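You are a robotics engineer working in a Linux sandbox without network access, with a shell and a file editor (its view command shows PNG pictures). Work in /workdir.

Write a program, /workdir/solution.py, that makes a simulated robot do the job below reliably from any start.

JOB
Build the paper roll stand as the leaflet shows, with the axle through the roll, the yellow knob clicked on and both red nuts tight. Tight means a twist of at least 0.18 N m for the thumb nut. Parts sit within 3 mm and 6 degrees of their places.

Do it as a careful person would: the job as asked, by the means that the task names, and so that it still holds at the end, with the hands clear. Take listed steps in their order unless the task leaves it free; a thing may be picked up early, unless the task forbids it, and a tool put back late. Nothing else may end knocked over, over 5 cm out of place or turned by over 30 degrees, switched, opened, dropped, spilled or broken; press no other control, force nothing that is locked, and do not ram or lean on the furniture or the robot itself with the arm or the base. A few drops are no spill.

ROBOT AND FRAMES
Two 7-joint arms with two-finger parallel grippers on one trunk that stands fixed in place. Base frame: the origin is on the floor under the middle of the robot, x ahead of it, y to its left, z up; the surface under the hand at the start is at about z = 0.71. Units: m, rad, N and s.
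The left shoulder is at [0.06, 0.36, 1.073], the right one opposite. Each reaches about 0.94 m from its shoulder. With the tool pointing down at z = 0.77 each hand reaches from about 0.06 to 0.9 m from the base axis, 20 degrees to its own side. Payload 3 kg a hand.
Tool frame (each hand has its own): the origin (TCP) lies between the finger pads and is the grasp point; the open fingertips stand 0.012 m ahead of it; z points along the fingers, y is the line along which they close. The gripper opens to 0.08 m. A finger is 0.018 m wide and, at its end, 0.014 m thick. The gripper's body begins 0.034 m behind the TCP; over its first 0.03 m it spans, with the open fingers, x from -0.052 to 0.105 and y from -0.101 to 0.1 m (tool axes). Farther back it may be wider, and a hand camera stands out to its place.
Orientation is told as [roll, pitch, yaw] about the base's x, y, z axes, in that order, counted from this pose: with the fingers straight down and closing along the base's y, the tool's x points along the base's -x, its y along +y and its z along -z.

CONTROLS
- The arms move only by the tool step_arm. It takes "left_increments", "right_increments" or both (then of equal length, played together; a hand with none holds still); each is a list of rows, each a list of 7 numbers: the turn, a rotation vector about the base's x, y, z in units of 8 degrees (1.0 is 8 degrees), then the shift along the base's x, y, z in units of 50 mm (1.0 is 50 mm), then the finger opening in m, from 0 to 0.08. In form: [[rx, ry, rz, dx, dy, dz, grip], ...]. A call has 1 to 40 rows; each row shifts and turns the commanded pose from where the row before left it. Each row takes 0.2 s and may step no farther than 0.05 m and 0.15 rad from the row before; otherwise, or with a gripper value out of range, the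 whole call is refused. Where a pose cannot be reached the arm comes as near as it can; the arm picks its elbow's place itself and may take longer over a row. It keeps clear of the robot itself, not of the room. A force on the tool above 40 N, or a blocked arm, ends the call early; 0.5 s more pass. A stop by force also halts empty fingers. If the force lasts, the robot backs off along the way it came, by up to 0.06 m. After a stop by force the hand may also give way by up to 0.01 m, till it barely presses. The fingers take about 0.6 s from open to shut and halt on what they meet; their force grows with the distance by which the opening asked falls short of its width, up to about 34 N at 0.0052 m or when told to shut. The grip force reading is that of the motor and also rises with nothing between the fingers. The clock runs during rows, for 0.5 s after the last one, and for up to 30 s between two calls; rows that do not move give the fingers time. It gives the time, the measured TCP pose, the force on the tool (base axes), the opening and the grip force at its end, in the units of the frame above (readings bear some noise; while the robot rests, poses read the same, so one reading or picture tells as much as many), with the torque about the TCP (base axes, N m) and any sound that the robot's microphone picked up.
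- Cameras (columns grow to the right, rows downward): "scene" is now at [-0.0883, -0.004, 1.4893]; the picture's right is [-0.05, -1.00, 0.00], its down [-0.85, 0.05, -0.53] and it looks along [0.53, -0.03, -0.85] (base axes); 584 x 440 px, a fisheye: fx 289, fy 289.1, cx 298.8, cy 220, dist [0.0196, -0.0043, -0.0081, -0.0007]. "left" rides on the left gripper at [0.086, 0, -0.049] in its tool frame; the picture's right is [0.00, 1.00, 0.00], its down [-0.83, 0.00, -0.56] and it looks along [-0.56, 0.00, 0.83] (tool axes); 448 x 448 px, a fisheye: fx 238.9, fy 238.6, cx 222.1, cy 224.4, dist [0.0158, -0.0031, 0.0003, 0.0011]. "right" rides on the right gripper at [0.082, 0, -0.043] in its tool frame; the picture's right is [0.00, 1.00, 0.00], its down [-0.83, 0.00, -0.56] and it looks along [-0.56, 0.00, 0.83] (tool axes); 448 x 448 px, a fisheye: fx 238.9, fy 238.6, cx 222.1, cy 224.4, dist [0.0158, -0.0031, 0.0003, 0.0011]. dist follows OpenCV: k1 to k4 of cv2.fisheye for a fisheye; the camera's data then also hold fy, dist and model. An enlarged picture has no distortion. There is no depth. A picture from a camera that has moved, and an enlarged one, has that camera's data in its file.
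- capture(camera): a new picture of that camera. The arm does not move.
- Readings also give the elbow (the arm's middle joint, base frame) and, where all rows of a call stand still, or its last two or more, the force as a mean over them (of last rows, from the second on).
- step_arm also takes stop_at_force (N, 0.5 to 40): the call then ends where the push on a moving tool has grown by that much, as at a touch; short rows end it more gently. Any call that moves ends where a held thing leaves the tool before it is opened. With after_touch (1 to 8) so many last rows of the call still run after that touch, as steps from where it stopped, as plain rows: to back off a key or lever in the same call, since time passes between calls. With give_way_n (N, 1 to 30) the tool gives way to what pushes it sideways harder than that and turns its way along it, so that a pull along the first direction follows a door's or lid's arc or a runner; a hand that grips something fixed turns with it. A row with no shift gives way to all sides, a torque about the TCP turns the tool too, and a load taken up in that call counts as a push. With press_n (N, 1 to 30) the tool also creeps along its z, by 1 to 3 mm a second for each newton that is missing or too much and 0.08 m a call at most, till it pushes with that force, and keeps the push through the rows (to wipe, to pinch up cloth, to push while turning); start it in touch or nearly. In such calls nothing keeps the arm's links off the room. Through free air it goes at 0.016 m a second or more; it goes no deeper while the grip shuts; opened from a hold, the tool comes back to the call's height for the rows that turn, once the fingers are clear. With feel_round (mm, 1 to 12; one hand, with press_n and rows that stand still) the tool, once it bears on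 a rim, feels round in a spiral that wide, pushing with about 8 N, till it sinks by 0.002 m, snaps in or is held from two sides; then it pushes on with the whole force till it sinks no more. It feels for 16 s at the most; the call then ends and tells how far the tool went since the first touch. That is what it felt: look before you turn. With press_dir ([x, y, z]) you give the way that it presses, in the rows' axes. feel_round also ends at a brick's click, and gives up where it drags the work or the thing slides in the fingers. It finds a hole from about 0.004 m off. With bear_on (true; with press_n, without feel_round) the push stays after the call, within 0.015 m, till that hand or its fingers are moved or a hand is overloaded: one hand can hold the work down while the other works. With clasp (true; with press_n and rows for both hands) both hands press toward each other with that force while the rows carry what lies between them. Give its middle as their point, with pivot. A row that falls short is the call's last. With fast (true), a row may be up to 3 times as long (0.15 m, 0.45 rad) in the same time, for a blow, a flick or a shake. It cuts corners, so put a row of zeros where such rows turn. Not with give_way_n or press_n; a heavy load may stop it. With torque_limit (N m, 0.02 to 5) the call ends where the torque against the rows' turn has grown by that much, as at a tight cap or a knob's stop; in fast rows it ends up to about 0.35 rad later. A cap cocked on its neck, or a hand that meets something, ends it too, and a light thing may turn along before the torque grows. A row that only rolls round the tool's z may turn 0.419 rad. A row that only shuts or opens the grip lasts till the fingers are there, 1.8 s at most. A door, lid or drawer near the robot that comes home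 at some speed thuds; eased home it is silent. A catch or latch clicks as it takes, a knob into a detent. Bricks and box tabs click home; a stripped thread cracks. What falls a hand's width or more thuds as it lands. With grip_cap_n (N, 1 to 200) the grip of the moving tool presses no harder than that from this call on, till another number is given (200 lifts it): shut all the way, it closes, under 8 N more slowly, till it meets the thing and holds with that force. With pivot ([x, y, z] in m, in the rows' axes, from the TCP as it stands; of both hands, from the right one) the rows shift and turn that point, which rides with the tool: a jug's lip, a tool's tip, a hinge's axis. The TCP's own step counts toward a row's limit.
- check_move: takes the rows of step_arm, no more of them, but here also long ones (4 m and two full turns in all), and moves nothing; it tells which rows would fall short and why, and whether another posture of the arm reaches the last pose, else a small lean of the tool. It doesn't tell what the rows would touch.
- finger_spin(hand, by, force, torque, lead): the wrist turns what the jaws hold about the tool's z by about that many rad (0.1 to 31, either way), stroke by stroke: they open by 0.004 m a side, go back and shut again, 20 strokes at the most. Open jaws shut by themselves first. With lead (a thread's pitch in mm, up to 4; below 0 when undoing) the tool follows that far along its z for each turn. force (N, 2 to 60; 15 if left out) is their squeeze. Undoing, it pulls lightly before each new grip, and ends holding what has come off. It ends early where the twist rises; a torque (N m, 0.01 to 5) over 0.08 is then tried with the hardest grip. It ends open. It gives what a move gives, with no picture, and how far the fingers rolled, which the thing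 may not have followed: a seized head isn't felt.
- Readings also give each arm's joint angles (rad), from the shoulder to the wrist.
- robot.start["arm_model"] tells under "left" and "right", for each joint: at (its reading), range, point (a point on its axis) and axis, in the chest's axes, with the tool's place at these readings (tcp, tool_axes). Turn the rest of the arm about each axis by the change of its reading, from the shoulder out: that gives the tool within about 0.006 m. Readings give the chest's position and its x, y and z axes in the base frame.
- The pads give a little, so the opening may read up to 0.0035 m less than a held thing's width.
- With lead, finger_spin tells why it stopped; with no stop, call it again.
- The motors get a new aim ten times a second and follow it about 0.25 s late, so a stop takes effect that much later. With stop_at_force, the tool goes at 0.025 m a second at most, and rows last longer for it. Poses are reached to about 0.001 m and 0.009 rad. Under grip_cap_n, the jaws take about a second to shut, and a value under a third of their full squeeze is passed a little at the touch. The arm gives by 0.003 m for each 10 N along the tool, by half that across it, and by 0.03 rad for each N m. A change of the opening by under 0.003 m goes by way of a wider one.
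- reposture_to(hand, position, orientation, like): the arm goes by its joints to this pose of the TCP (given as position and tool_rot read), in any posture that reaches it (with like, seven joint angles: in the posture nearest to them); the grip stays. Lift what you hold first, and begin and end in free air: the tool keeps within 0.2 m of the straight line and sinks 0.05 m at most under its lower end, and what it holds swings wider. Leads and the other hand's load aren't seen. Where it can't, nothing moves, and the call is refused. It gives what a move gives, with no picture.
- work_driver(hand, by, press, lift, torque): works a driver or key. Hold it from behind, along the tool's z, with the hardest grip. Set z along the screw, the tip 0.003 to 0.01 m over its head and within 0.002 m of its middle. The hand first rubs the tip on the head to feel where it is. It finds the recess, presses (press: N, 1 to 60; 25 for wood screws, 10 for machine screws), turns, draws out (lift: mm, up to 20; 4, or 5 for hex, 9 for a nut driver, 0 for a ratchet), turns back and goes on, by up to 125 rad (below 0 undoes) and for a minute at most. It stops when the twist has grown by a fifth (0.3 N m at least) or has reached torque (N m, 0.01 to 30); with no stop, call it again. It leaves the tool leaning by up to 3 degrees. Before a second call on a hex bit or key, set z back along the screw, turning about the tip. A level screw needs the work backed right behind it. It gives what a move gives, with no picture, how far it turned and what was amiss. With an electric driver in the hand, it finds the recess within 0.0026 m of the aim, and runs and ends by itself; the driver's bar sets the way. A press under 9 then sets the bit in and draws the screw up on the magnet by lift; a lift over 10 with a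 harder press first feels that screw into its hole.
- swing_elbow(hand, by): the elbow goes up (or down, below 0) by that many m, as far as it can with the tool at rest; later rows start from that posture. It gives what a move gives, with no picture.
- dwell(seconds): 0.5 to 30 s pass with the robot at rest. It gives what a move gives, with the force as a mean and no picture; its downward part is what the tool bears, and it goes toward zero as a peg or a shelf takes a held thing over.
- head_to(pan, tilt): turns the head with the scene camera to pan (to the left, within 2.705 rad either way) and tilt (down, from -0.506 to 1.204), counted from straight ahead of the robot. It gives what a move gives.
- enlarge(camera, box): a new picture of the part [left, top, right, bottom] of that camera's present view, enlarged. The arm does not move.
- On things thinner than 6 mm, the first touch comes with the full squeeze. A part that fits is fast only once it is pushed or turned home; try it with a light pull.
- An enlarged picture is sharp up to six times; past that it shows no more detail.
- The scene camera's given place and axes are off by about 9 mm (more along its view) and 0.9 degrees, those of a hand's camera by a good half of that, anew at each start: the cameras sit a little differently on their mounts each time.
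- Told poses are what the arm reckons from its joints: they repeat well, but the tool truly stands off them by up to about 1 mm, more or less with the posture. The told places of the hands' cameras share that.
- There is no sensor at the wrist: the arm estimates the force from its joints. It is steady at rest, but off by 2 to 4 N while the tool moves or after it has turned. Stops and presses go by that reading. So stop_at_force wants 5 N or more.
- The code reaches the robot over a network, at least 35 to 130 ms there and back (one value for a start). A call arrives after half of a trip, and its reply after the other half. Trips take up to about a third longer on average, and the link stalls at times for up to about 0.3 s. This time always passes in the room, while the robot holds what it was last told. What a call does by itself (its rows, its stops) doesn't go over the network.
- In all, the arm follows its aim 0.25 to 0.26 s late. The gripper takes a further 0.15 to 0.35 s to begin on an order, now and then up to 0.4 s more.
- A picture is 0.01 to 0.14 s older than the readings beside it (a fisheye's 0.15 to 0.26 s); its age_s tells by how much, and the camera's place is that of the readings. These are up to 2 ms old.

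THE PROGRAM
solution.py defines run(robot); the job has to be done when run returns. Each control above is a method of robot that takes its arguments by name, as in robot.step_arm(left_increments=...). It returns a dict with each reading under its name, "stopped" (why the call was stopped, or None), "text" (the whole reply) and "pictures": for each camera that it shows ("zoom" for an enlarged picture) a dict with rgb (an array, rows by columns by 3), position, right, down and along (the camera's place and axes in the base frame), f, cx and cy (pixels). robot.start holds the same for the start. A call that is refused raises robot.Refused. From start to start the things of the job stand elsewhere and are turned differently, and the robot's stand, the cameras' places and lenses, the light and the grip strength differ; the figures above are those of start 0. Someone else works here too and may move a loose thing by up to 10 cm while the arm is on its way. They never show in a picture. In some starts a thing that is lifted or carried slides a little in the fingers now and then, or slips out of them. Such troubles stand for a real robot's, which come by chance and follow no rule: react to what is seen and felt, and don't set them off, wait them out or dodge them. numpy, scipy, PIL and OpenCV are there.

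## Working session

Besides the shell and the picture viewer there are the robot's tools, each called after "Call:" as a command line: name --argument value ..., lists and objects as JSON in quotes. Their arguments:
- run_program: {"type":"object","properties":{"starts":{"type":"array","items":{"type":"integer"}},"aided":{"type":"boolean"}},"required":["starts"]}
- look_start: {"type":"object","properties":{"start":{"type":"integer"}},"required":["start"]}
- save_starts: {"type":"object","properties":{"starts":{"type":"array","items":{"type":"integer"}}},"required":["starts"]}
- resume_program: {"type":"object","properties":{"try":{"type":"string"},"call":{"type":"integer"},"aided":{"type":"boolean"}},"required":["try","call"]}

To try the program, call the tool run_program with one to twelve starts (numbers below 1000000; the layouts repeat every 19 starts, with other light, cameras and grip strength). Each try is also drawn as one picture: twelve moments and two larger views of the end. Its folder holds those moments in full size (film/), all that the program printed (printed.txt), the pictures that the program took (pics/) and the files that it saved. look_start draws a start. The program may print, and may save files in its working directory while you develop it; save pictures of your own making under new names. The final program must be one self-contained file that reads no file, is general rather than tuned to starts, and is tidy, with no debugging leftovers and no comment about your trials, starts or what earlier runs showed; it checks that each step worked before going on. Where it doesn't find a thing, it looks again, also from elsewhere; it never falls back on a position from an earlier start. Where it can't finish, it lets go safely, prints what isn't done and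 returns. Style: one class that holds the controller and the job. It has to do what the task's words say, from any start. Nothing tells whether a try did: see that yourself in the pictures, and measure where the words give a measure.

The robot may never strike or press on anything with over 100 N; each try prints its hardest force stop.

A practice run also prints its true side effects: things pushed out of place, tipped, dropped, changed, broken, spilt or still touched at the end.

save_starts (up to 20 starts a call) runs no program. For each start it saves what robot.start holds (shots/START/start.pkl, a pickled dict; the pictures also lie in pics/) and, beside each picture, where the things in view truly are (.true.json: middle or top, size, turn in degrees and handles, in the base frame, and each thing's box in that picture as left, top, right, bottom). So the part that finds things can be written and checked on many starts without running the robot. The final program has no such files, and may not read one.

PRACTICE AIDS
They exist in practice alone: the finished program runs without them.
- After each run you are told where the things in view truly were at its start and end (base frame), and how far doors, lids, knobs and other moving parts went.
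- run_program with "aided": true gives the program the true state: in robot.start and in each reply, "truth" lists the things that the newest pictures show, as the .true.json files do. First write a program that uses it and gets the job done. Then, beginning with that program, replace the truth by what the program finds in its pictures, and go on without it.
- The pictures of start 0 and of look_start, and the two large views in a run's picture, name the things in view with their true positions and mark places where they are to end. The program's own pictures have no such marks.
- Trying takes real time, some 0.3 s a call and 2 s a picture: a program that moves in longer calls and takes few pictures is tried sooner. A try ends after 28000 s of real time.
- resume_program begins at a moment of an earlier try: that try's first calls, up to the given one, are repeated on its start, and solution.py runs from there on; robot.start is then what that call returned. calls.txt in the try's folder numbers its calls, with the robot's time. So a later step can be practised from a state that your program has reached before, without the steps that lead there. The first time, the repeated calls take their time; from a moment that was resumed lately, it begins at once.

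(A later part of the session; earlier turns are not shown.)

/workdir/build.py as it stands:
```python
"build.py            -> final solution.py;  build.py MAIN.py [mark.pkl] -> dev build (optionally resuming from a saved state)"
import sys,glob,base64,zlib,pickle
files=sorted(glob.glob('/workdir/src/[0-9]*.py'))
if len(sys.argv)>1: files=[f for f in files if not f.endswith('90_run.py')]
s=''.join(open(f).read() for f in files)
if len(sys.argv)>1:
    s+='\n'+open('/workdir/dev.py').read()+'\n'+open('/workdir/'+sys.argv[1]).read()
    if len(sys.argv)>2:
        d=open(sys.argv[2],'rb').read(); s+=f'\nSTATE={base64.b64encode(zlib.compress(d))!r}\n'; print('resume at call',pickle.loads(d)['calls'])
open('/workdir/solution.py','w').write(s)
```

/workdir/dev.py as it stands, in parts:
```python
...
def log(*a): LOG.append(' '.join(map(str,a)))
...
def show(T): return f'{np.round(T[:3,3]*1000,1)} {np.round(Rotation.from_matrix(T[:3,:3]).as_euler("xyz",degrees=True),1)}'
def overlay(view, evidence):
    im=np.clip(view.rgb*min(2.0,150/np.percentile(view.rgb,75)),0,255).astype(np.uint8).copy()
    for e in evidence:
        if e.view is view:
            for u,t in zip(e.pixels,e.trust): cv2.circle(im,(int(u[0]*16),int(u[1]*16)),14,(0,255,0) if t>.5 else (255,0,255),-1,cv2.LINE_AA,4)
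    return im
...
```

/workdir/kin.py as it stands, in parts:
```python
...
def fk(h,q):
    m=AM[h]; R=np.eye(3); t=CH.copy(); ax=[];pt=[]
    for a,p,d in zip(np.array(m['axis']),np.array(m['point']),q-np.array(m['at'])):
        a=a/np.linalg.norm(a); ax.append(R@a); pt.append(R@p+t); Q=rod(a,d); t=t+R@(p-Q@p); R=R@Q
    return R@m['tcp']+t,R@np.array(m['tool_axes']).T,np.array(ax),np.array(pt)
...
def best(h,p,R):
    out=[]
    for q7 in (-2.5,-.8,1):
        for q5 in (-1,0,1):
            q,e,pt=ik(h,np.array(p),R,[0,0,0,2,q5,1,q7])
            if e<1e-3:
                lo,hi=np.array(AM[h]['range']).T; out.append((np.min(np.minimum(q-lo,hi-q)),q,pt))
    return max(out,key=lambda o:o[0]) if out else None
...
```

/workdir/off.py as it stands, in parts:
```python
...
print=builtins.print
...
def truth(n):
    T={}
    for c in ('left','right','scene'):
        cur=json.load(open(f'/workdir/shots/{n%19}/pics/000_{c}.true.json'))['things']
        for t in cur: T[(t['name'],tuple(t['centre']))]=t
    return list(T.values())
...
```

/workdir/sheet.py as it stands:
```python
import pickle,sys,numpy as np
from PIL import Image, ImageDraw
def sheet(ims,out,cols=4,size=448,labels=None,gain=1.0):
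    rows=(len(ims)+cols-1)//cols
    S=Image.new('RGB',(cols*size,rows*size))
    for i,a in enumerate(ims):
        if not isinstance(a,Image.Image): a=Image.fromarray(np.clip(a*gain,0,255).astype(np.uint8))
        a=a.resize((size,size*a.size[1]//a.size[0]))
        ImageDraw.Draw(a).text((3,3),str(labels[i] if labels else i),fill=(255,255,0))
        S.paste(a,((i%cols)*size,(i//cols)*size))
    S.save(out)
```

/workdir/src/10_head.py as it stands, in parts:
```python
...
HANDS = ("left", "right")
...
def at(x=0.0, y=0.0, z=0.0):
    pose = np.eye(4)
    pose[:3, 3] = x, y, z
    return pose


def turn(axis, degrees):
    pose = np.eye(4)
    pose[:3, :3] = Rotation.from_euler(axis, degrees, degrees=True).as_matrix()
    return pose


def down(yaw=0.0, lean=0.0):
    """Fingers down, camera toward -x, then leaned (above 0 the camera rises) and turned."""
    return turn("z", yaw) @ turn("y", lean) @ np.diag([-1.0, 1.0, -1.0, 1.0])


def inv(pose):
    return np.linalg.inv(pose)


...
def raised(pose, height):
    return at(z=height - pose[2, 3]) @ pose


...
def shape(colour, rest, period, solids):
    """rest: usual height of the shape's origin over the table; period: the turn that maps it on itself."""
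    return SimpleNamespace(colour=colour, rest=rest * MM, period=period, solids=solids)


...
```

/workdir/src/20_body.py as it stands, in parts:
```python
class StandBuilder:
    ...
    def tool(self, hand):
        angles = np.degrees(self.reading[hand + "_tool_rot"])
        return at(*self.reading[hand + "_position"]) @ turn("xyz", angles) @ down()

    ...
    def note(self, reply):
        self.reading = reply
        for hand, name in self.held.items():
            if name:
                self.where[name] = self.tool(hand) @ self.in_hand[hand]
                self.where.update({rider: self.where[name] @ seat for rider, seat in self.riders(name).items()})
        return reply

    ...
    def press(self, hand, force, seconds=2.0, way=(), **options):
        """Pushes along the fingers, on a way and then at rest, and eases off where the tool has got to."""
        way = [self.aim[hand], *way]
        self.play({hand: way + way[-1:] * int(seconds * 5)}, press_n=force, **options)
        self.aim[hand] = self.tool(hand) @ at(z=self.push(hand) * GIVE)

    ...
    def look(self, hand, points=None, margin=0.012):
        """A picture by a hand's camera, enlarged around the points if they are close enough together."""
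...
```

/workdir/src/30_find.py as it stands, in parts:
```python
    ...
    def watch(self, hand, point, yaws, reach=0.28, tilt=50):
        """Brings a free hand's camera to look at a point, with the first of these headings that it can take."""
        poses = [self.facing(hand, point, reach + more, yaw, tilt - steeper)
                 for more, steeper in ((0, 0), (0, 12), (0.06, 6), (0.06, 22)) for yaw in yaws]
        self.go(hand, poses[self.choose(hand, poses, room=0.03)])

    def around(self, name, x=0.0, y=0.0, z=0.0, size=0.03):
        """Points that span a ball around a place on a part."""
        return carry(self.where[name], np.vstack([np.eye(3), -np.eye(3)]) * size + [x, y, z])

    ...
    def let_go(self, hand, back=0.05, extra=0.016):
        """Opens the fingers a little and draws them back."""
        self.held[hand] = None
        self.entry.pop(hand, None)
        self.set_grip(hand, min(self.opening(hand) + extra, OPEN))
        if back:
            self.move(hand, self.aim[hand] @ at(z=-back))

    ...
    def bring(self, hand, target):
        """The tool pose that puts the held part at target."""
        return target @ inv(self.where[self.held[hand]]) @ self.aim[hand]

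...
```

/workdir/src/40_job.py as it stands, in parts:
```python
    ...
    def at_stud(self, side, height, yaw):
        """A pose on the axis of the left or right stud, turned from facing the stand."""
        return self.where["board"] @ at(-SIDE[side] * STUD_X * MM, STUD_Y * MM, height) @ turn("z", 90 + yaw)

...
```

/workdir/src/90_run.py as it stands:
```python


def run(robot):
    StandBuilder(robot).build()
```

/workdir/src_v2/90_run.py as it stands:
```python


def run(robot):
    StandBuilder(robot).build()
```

View /workdir/runs/026_start9/film.png

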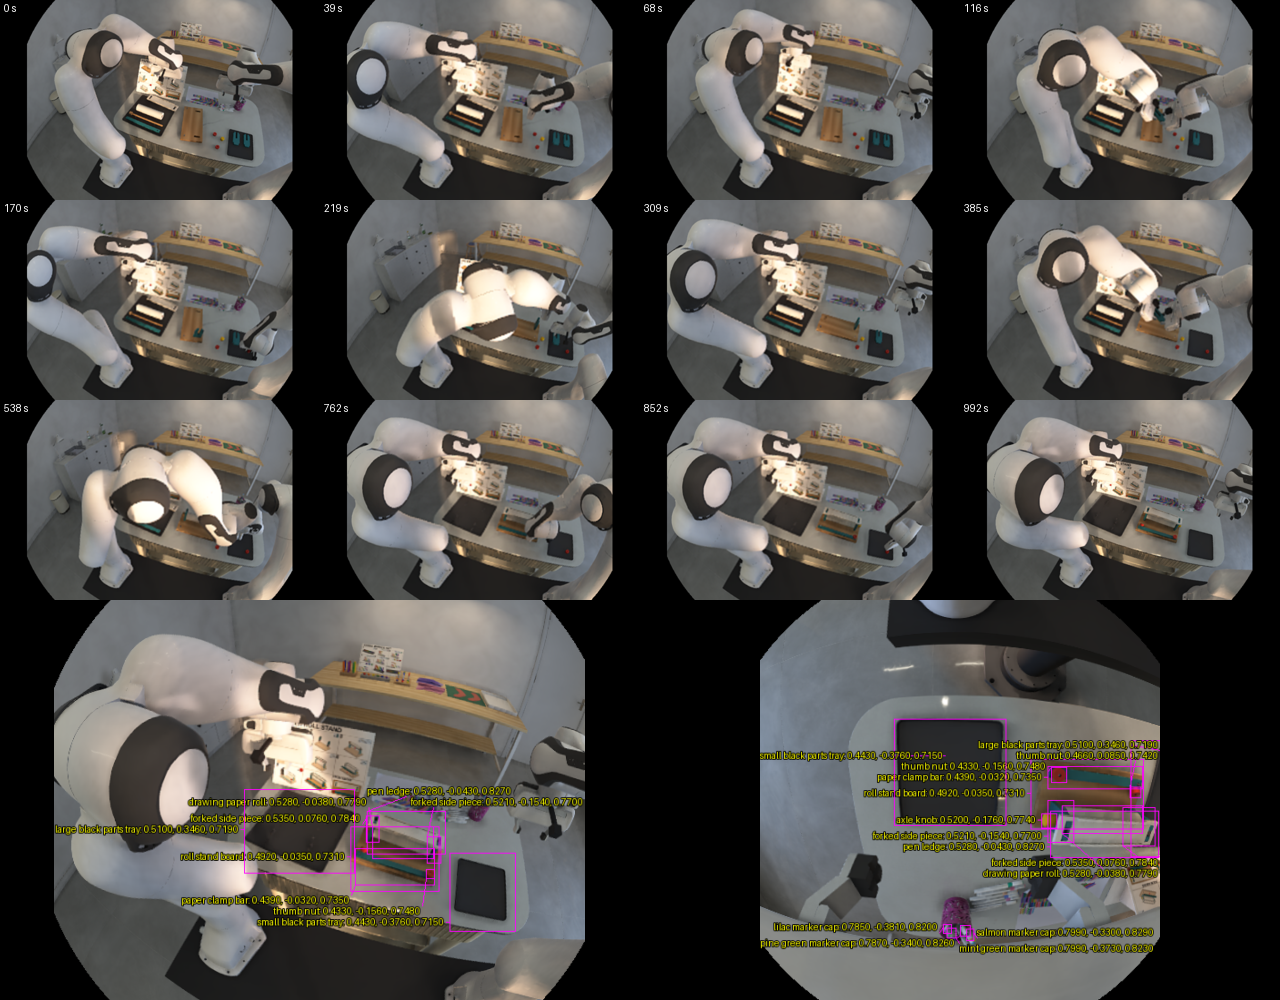

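```bash
cd /workdir && grep -n -A12 "begin start_nut ('nut2'" runs/026_start14/log.txt | cut -c1-420; echo; grep -n -A8 "begin mount_bar" runs/026_start3/log.txt | cut -c1-420; grep -n -B5 -A3 "roll is not where" runs/026_start3/log.txt | cut -c1-250; echo;  grep -n -B6 -A1 "board is not where" runs/026_start11/log.txt | cut -c1-250 | head -30; grep "spot \(roll\|ledge\|axle\|bar\|large\)" runs/026_start8/log.txt | head -5 | cut -c1-80
```

```text
169:== begin start_nut ('nut2', 'left')
170- meas 131-131 #380 nut2 0.83 [1.7 1.1 0.8] [-0.  0. -0.]
171- meas 132-132 #382 nut2 0.83 [0.1 0.  0.3] [-0.  0. -0.]
172- #384 t=666 step_arm {'stop_at_force': 9} r [319.8 202.5 727.6] F[-0.1  1.  -0.4] T[-0.28  0.18 -0.03] o45.2 
173- #386 t=670 step_arm {} r [390.7 225.  869.8] F[ 0.5  1.2 -1.1] T[-0.33  0.01  0.05] o25.4 right hand out of reach, approached as far as the arm can: row 7 (row 7: the arm would meet the other arm; short by 0.015 m and 0.035 rad)
174-!! ['start_nut:1444', 'go:510', 'move:462']
175->>> Trouble: the right hand did not arrive (it fell short).
176-== T2 call 386 t=670
177-recover {'left': None, 'right': 'nut2'} set()
178- #387 t=672 dwell {'seconds': 2} 
179-recovered {'left': None, 'right': 'nut2'}
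180- #389 t=675 step_arm {} r [390.6 224.8 869.7] F[ 0.5  1.3 -0.8] T[-0.36  0.13 -0.13] o25.4 right hand out of reach, approached as far as the arm can: row 2 (row 2: the arm would meet the other arm; short by 0.023 m and 0.052 rad)
181-!! ['start_nut:1444', 'go:510', 'move:462']

162:== begin mount_bar ()
163- meas 116-116 #374 bar 0.90 [-3.1  0.8  1.1] [-0. -0.  0.]
164- meas 117-117 #377 bar 0.91 [ 0.1 -0.   0.5] [0.1 0.  0. ]
165- #379 t=664 step_arm {'stop_at_force': 9} l [317.7 628.8 739.3] F[ 1.1 -0.9  0.2] T[ 0.19  0.09 -0.1 ] o39.8 
166- #381 t=670 step_arm {} l [279.8 334.6 875.1] F[-0.2 -1.   0.8] T[ 0.33  0.   -0.11] o21.5 left hand out of reach, approached as far as the arm can: row 12 (row 12: joint 4 at its end (1 is at the shoulder); short by 0.021 m and 0.017 rad)
167-!! ['mount_bar:1414', 'go:510', 'move:462']
168->>> Trouble: the left hand did not arrive (it fell short).
169-== T3 call 381 t=670
170-recover {'left': 'bar', 'right': None} set()
77- meas 55-57 #181 axle 0.88/0.85/0.87 [ 0.3 -0.3  0.8] [-0.   0.1  0. ] | roll 0.87/0.87 [-0.1  0.2  0. ] [0.  0.  0.1]
78-  lined [-0.35  0.29 -1.09]
79- #182 t=329 step_arm {'stop_at_force': 9} l [446.5 848.6 745. ] F[ 0.7  1.5 -0.2] T[-0.06  0.14 -0.14] o27.0 
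80- meas 58-60 #183 roll 0.42/0.48/0.49 [-0.  0.  0.] [0. 0. 0.]
81-!! ['mount_roll:1304', 'thread_roll:1295', 'push_axle:1271', 'measure:1620', 'measure:950']
82:>>> Trouble: the roll is not where it was.
83-== T2 call 183 t=329
84-recover {'left': 'axle', 'right': None} {'roll'}
85- #184 t=332 dwell {'seconds': 2} 

25- #68 t=121 reposture_to {'hand': 'right'} r [ 419.9 -360.4 1060.2] F[-0.1  1.1  1.8] T[-0.26 -0.04  0.01] o69.2[-0.   -0.4   0.    2.48  0.    1.33 -0.  ] 
26- meas 10-12 #72 fork1 0.66/0.63/0.64 [-0.7 -0.9  1. ] [-0.5  0.1 -0. ] | board 0.70/0.64/0.64 [0.6 0.  0.5] [-0.   0.  -0.1]
27- meas 13-15 #74 fork1 0.62/0.48/0.52 [ 0.3 -0.1 -0.1] [-0.1 -0.1  0.1] | board 0.63/0.62/0.63 [ 1.9  0.1 -0.2] [-0.   0.1 -0.1]
28- meas 16-18 #76 fork1 0.62/0.48/0.60 [-0.3  0.1  0.1] [ 0. -0. -0.] | board 0.60/0.58/0.59 [-1.   0.  -0.2] [ 0.  -0.1  0. ]
29- meas 19-21 #79 fork1 0.63/0.53/0.55 [ 0. -0. -0.] [-0.  0. -0.] | board 0.50/0.59/0.56 [-0.   0.  -0.1] [0. 0. 0.]
30-!! ['mount_fork:1165', 'line_up:1607', 'line_up:1052', 'measure:1620', 'measure:950']
31:>>> Trouble: the board is not where it was.
32-== T1 call 79 t=134
 spot ledge view 8 [588.7 342.8 721.4] [-0.   0.  94.4] 0.79*0.8 0.79*0.8 0.63*0
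 spot bar view 8 [393.6 323.3 721.7] [-0.  0. 94.] 0.90*1.0 0.90*1.0 0.37*0.0 0.
 spot axle view 8 [434.9 447.3 729.3] [  0.   -0.1 -86. ] 0.91*1.0 0.91*1.0 0.77
 spot roll view 8 [511.3 331.9 743.6] [-0.  0. 94.] 0.92*1.0 0.92*1.0 0.60*1.0 0
 spot large tray view 8 [518.7 332.3 709.4] [ 0.  -0.1 94. ] 0.83*1.0 0.59*0.6 0
```

```bash
cd /workdir && python3 - <<'E'
exec(open('off.py').read())
print([k for k in truth(0)[0]]); 
for n in range(19):
    T={}
    for t in truth(n): T.setdefault(t['name'],[]).append(t)
    def f(k,i=0):
        if k not in T or len(T[k])<=i: return '   -   '
        t=T[k][i]; return f"({t['centre'][0]:.2f},{t['centre'][1]:.2f},{t.get('turn',t.get('yaw',0)):.0f})"
    print(n,'board',f('roll stand board'),'L',f('large black parts tray'),'S',f('small black parts tray'),'roll',f('drawing paper roll'),'ledge',f('pen ledge'),'nuts',f('thumb nut'),f('thumb nut',1),'knob',f('axle knob'))
E
```

```text
['name', 'centre', 'size', 'yaw', 'tilt', 'foot_top_z', 'box']
0 board (0.48,-0.01,-7) L    -    S (0.41,-0.32,-99) roll (0.43,0.35,179) ledge (0.56,0.39,95) nuts (0.34,-0.16,0) (0.49,-0.21,-143) knob (0.42,-0.20,9)
1 board (0.58,0.09,-88) L    -    S (0.54,-0.20,-92) roll (0.53,0.49,172) ledge (0.67,0.54,-103) nuts (0.42,0.13,15) (0.56,-0.35,26) knob (0.38,-0.22,-33)
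2 board (0.62,0.06,-85) L (0.62,0.42,-85) S (0.58,-0.28,-90) roll (0.61,0.42,-175) ledge (0.70,0.43,-85) nuts (0.45,0.08,-102) (0.43,-0.36,-32) knob (0.44,-0.30,-57)
3 board (0.41,0.11,75) L (0.43,0.49,-92) S (0.44,-0.21,-82) roll (0.43,0.49,178) ledge (0.58,0.23,85) nuts (0.36,-0.29,-97) (0.28,-0.12,146) knob (0.25,-0.19,25)
4 board (0.47,-0.01,127) L    -    S    -    roll (0.46,0.39,-178) ledge (0.55,0.40,-88) nuts (0.27,-0.28,-166) (0.43,-0.45,152) knob (0.28,-0.15,-11)
5 board (0.50,-0.08,-88) L (0.49,0.28,-93) S (0.47,-0.37,-75) roll (0.48,0.28,177) ledge (0.59,0.29,73) nuts (0.37,-0.52,-127) (0.35,-0.18,144) knob (0.43,-0.54,4)
6 board (0.51,0.03,-87) L    -    S    -    roll (0.50,0.43,176) ledge (0.61,0.39,-97) nuts (0.39,0.04,-47) (0.34,-0.20,-124) knob (0.35,-0.06,-29)
7 board (0.47,0.05,-74) L    -    S (0.49,-0.29,-81) roll (0.48,0.42,-176) ledge (0.61,0.38,-96) nuts (0.40,-0.33,-78) (0.33,-0.28,123) knob (0.31,0.00,-125)
8 board (0.50,-0.04,-127) L (0.52,0.33,-86) S    -    roll (0.51,0.33,-176) ledge (0.59,0.34,-85) nuts (0.31,-0.36,81) (0.34,-0.27,82) knob (0.31,-0.42,-124)
9 board (0.52,0.01,-172) L (0.51,0.35,-96) S    -    roll (0.50,0.35,174) ledge (0.64,0.29,-101) nuts (0.38,-0.19,-51) (0.47,-0.16,-145) knob (0.45,-0.22,47)
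10 board (0.57,-0.03,-94) L (0.56,0.33,-95) S (0.53,-0.34,-89) roll (0.56,0.33,175) ledge (0.69,0.40,80) nuts (0.38,-0.22,101) (0.56,-0.48,48) knob (0.45,-0.35,69)
11 board (0.71,0.02,167) L (0.67,0.33,-87) S (0.69,-0.34,-85) roll (0.67,0.33,-177) ledge (0.82,0.39,88) nuts (0.68,-0.16,154) (0.56,-0.18,-154) knob (0.60,-0.41,-84)
12 board (0.57,0.02,-98) L (0.66,0.39,-84) S (0.62,-0.27,-91) roll (0.65,0.39,-174) ledge (0.77,0.30,-103) nuts (0.49,-0.41,-87) (0.60,-0.45,-153) knob (0.57,-0.33,-149)
13 board (0.46,-0.04,-168) L    -    S    -    roll (0.46,0.32,-175) ledge (0.55,0.33,-85) nuts (0.41,-0.18,-163) (0.26,-0.18,-120) knob (0.33,-0.20,49)
14 board (0.49,0.11,-88) L (0.47,0.46,-89) S (0.47,-0.20,-90) roll (0.47,0.46,-179) ledge (0.56,0.46,-89) nuts (0.32,0.20,-113) (0.52,-0.35,-110) knob (0.36,-0.04,74)
15 board (0.62,0.04,144) L (0.59,0.41,-95) S (0.55,-0.24,-90) roll (0.59,0.42,175) ledge (0.68,0.41,-95) nuts (0.42,0.05,153) (0.56,-0.40,30) knob (0.49,-0.40,130)
16 board (0.58,-0.01,-8) L    -    S (0.54,-0.34,-92) roll (0.54,0.34,-167) ledge (0.63,0.39,-71) nuts (0.41,-0.31,-35) (0.45,-0.16,86) knob (0.52,-0.17,-6)
17 board (0.61,-0.07,-88) L (0.61,0.34,-97) S (0.56,-0.36,-88) roll (0.60,0.34,173) ledge (0.71,0.28,-104) nuts (0.40,-0.25,-97) (0.47,-0.14,141) knob (0.42,-0.01,38)
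18 board (0.41,-0.04,87) L    -    S (0.43,-0.34,-94) roll (0.46,0.34,171) ledge (0.55,0.33,-99) nuts (0.26,0.03,34) (0.28,-0.30,98) knob (0.32,-0.38,176)
```

```bash
cd /workdir && python3 - <<'E'
import cv2
from sheet import sheet
ims=[];lab=[]
for r,n in (('026_start3',55),('026_start3',58),('026_start3',60),('026_start11',10),('026_start11',13),('026_start11',19),('026_start11',21)):
    im=cv2.imread(f'runs/{r}/fit{n:03d}.jpg')[:,:,::-1]
    for i in range(im.shape[1]//448): ims.append(im[:,i*448:i*448+448]); lab.append(f'{r[9:]}:{n}')
sheet(ims,'tmp/a.png',4,448,lab)
E
```

```text
(no output)
```

View /workdir/tmp/a.png

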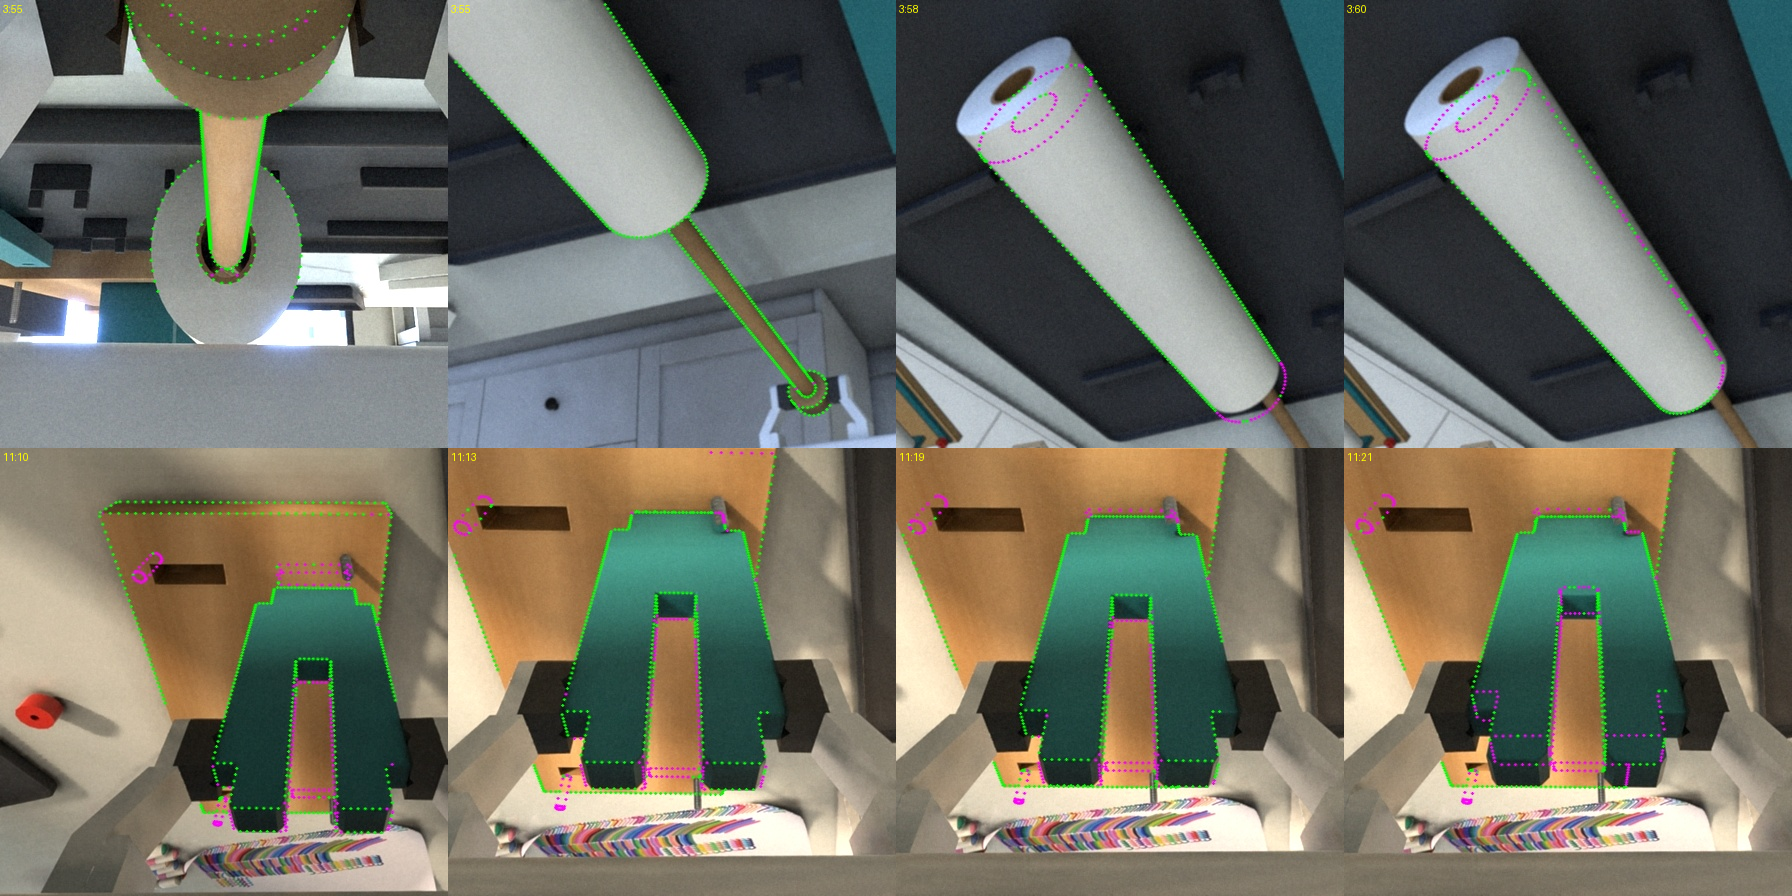

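```bash
cd /workdir
cat > t_nut.py <<'E'
def main(s):
    s.note(s.robot.start); s.aim={h:s.tool(h) for h in HANDS}; s.robot.n=467
    s.aim['right']=s.tool('right')
    s.held['right']='nut2'; s.grip['right']=0.0
    s.where['nut2']=s.at_stud('left',0.0225,17); s.where['nut2'][:2,3]=s.tool('right')[:2,3]
    s.in_hand['right']=inv(s.tool('right'))@s.where['nut2']
    p=s.at_stud('left',0.04,0)[:3,3]
    s.watch('left',p,[-75,-60,-90,-45],0.24,72)
    log(show(s.tool('left')))
    def snap(n):
        for k,(z,size) in enumerate(((0.0,0.02),(0.04,0.07))):
            v=s.look('left',s.around('nut2',z=z,size=size)); cv2.imwrite(f's{n}_{k}.jpg',overlay(v,[])[:,:,::-1])
    snap(0)
    s.press('right',5,1); snap(1)
    s.press('right',4,0.6,[s.bring('right',s.where['nut2']@turn('z',-10*k)) for k in range(1,6)]); snap(2)
    s.press('right',6,1,feel_round=3); snap(3)
    s.let_go('right',0,0.008); snap(4)
E
python3 build.py t_nut.py runs/026_start9/mark_11.pkl
```

```text
resume at call 450
```

Call:
resume_program --try "026_start9" --call 467

```text
start 9: the program ran to its end; ended at 889 s after 17 calls; force stops 0; side effects: none; picture: runs/027_start9/film.png
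truly, at the start (base frame, m): roll stand board middle [0.521, 0.015, 0.731], turned -172.0 degrees; forked side piece middle [0.48, -0.332, 0.72], turned -75.0 degrees; forked side piece middle [0.482, -0.422, 0.72], turned -75.0 degrees; wooden axle middle [0.435, 0.353, 0.729], turned 174.0 degrees; drawing paper roll middle [0.503, 0.347, 0.742], turned 174.0 degrees; pen ledge middle [0.638, 0.295, 0.729], turned -101.0 degrees; paper clamp bar middle [0.385, 0.358, 0.726], turned -96.0 degrees; thumb nut middle [0.377, -0.191, 0.718], turned -51.0 degrees; thumb nut middle [0.475, -0.161, 0.718], turned -145.0 degrees; axle knob middle [0.451, -0.221, 0.72], turned 47.0 degrees; roll stand leaflet middle [0.805, 0.365, 0.843], turned -90.0 degrees; large black parts tray middle [0.509, 0.346, 0.719], turned -96.0 degrees; pine green marker cap middle [0.787, -0.34, 0.826], turned -74.0 degrees; salmon marker cap middle [0.799, -0.33, 0.829], turned -101.0 degrees; emerald green marker cap middle [0.733, -0.197, 0.716], turned -77.0 degrees; yellow marker cap middle [0.812, -0.322, 0.825], turned -96.0 degrees
truly, at the end (base frame, m): roll stand board middle [0.494, -0.036, 0.731], turned -94.0 degrees; forked side piece middle [0.538, 0.076, 0.769], turned 86.0 degrees; forked side piece middle [0.521, -0.153, 0.769], turned 86.0 degrees; wooden axle middle [0.53, -0.038, 0.775], turned 176.0 degrees; drawing paper roll middle [0.53, -0.037, 0.771], turned 121.0 degrees; pen ledge middle [0.529, -0.038, 0.82], turned -94.0 degrees; paper clamp bar middle [0.441, -0.032, 0.735], turned -94.0 degrees; thumb nut middle [0.433, -0.156, 0.748], turned -64.0 degrees; thumb nut middle [0.451, 0.093, 0.754], turned -177.0 degrees; axle knob middle [0.52, -0.175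, 0.775], turned -4.0 degrees; large black parts tray middle [0.51, 0.346, 0.719], turned -96.0 degrees; emerald green marker cap middle [0.733, -0.197, 0.716], turned -77.0 degrees; rose pink marker cap middle [0.747, -0.189, 0.716], turned -79.0 degrees; roll stand leaflet middle [0.805, 0.365, 0.843], turned -90.0 degrees; striped drawing middle [0.848, -0.023, 0.711], its own corners [[0.96, -0.166, 0.71], [0.945, 0.129, 0.719], [0.737, 0.117, 0.726], [0.762, -0.169, 0.73]], 100% lying open; peach marker cap middle [0.764, -0.208, 0.716], turned -77.0 degrees
```

```bash
cd /workdir; cut -c1-300 runs/027_start9/log.txt; python3 - <<'E'
import cv2
from sheet import sheet
ims=[];lab=[]
for k in (0,1):
  for n in (0,1,2,3):
    ims.append(cv2.imread(f'runs/027_start9/s{n}_{k}.jpg')[:,:,::-1]); lab.append(f'{n}')
sheet(ims,'tmp/a.png',4,448,lab)
E
```

```text
[406.5 258.5 889.9] [-179.8   32.3  105. ]
 #473 t=879 step_arm {'press_n': 5} r [452.4  92.5 770.2] F[-1.3  0.2  5.1] T[-0.15 -0.07 -0.04] o27.0 
 #476 t=882 step_arm {'press_n': 4} r [453.1  92.  770.2] F[-0.1 -0.4  4.8] T[-0.23 -0.15  0.24] o27.0 
 #479 t=887 step_arm {'press_n': 6, 'feel_round': 3} r [449.9  93.3 764.1] F[-0.4 -1.4  2.6] T[ 0.06 -0.2   0.38] o27.0 the right tool went since the first touch: [-0.0031, 0.001, -0.0061] stopped in row 6 (right hand): it sank and bears again, or is held from two sides; the commanded pose is now th
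```

View /workdir/tmp/a.png

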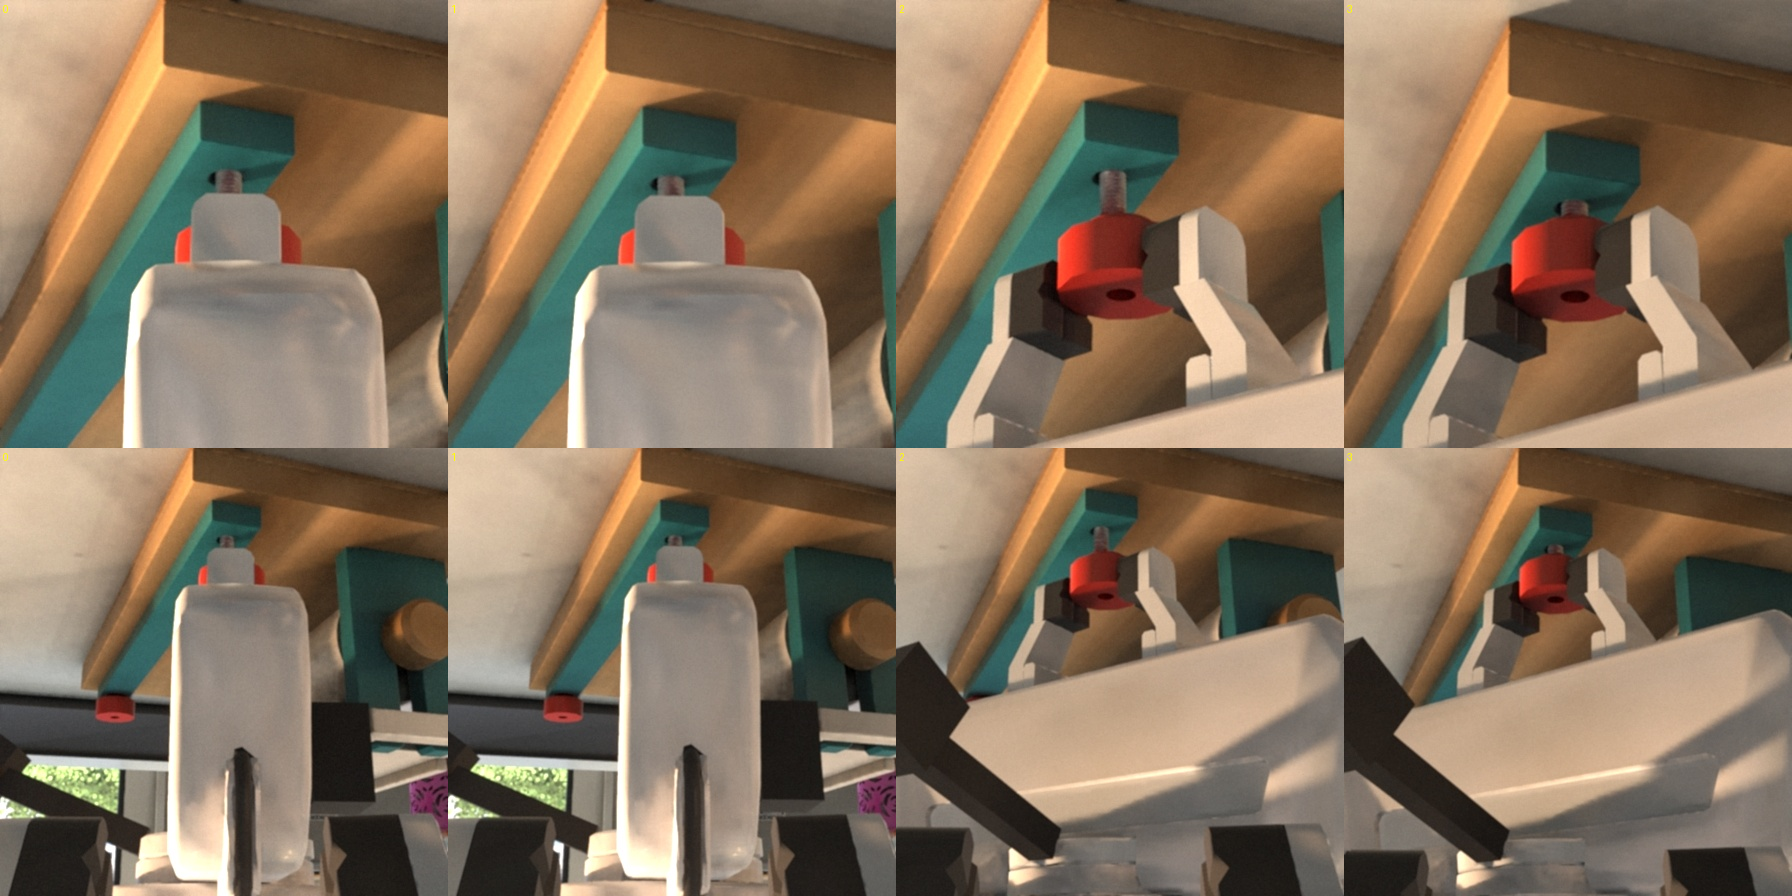

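```bash
cd /workdir && cat > o17.py <<'E'
exec(open('off.py').read())
import kin
def ok(h,T):
    b=kin.best(h,T[:3,3],T[:3,:3]); return -1 if b is None else b[0]
for y in (-.08,.03,.12):
  for yaw in (-106,-90,-74):
    out=[]
    for x in (.36,.39,.42,.45):
        B=at(x,y,.73)@turn('z',yaw)
        bar=B@at(-.134,-.052,.01)@down(180,50)
        r=[ok('left',raised(bar,.875)),ok('left',bar)]
        for h,s,yw,z in (('right',1,55,.87),('right',1,-17,.76),('right',-1,17,.87),('left',-1,17,.87),('left',-1,-55,.76)):
            r.append(ok(h,raised(B@at(s*.125,-.052,0)@turn('z',90+yw)@down(),z)))
        out.append(' '.join(f'{v:5.2f}' for v in r))
    print(y,yaw,' | '.join(out))
for h,s in (('left',1),('right',-1)):
    for q1 in (-.6,.6):
        p,R,_,pt=kin.fk(h,np.array([q1,-.41,0,2.48,0,1.33,0])); T=np.eye(4);T[:3,:3]=R;T[:3,3]=p; print(h,q1,show(T@down()))
E
python3 o17.py
```

```text
-0.08 -106  0.35  0.54 -1.00  0.18  0.73  0.41  0.44 |  0.43  0.60 -1.00  0.24  0.71  0.51  0.50 |  0.51  0.67  0.08  0.30  0.77  0.59  0.57 |  0.59  0.75  0.16  0.37  0.85  0.58  0.64
-0.08 -90  0.23  0.42 -1.00  0.33  0.65  0.37  0.42 |  0.29  0.48  0.06  0.18  0.71  0.45  0.45 |  0.36  0.55  0.14  0.35  0.74  0.53  0.51 |  0.43  0.61  0.22  0.43  0.74  0.60  0.57
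-0.08 -74  0.22  0.13  0.06  0.20  0.52  0.39  0.50 |  0.27  0.21  0.14  0.24  0.58  0.45  0.55 |  0.32  0.29  0.23  0.29  0.64  0.51  0.51 |  0.38  0.37  0.31  0.37  0.61  0.58  0.55
0.03 -106  0.23  0.42  0.18  0.38  0.99  0.14  0.26 |  0.32  0.49  0.23  0.44  1.05  0.22  0.31 |  0.40  0.57  0.29  0.49  1.10  0.30  0.37 |  0.49  0.65  0.36  0.56  1.14  0.38  0.45
0.03 -90 -1.00  0.28  0.19  0.40  0.90  0.08  0.19 |  0.12  0.34  0.26  0.46  0.95  0.15  0.25 |  0.21  0.41  0.33  0.52  1.01  0.22  0.30 |  0.29  0.48  0.40  0.59  1.07  0.29  0.37
0.03 -74  0.11  0.16  0.25  0.46  0.78  0.07  0.21 |  0.20  0.23  0.32  0.52  0.83  0.12  0.24 |  0.28  0.29  0.40  0.48  0.88  0.18  0.26 |  0.32  0.36  0.48  0.53  0.94  0.25  0.32
0.12 -106  0.21  0.39  0.48  0.55  0.96 -1.00  0.17 |  0.30  0.47  0.54  0.53  1.00  0.10  0.22 |  0.39  0.54  0.52  0.59  1.02  0.18  0.28 |  0.49  0.63  0.58  0.64  0.97  0.27  0.35
0.12 -90 -1.00  0.24  0.41  0.57  1.16 -1.00  0.12 |  0.08  0.30  0.47  0.55  1.13 -1.00  0.15 |  0.17  0.37  0.54  0.59  1.09  0.09  0.21 |  0.26  0.45  0.60  0.66  1.05  0.18  0.26
0.12 -74  0.12  0.10  0.46  0.58  1.11 -1.00 -1.00 |  0.19  0.17  0.53  0.58  1.15 -1.00  0.09 |  0.24  0.23  0.60  0.65  1.17 -1.00  0.14 |  0.27  0.30  0.67  0.72  1.14  0.11  0.21
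left -0.6 [ 355.9  562.4 1061.7] [-0.  14.8 34.4]
left 0.6 [ 355.9  157.6 1061.7] [ -0.   14.8 -34.4]
right -0.6 [ 355.8 -562.5 1061.7] [  0.   14.8 -34.4]
right 0.6 [ 355.9 -157.6 1061.7] [ 0.  14.8 34.4]/workdir/kin.py:17: RuntimeWarning: divide by zero encountered in scalar divide
  dq=Ji@e+(np.eye(7)-Ji@J)@(-.1*u**3-.05*q*[0,0,1,0,0,0,0])*(i<it-15); q=np.clip(q+dq*min(1,.4/abs(dq).max()),lo,hi)
```

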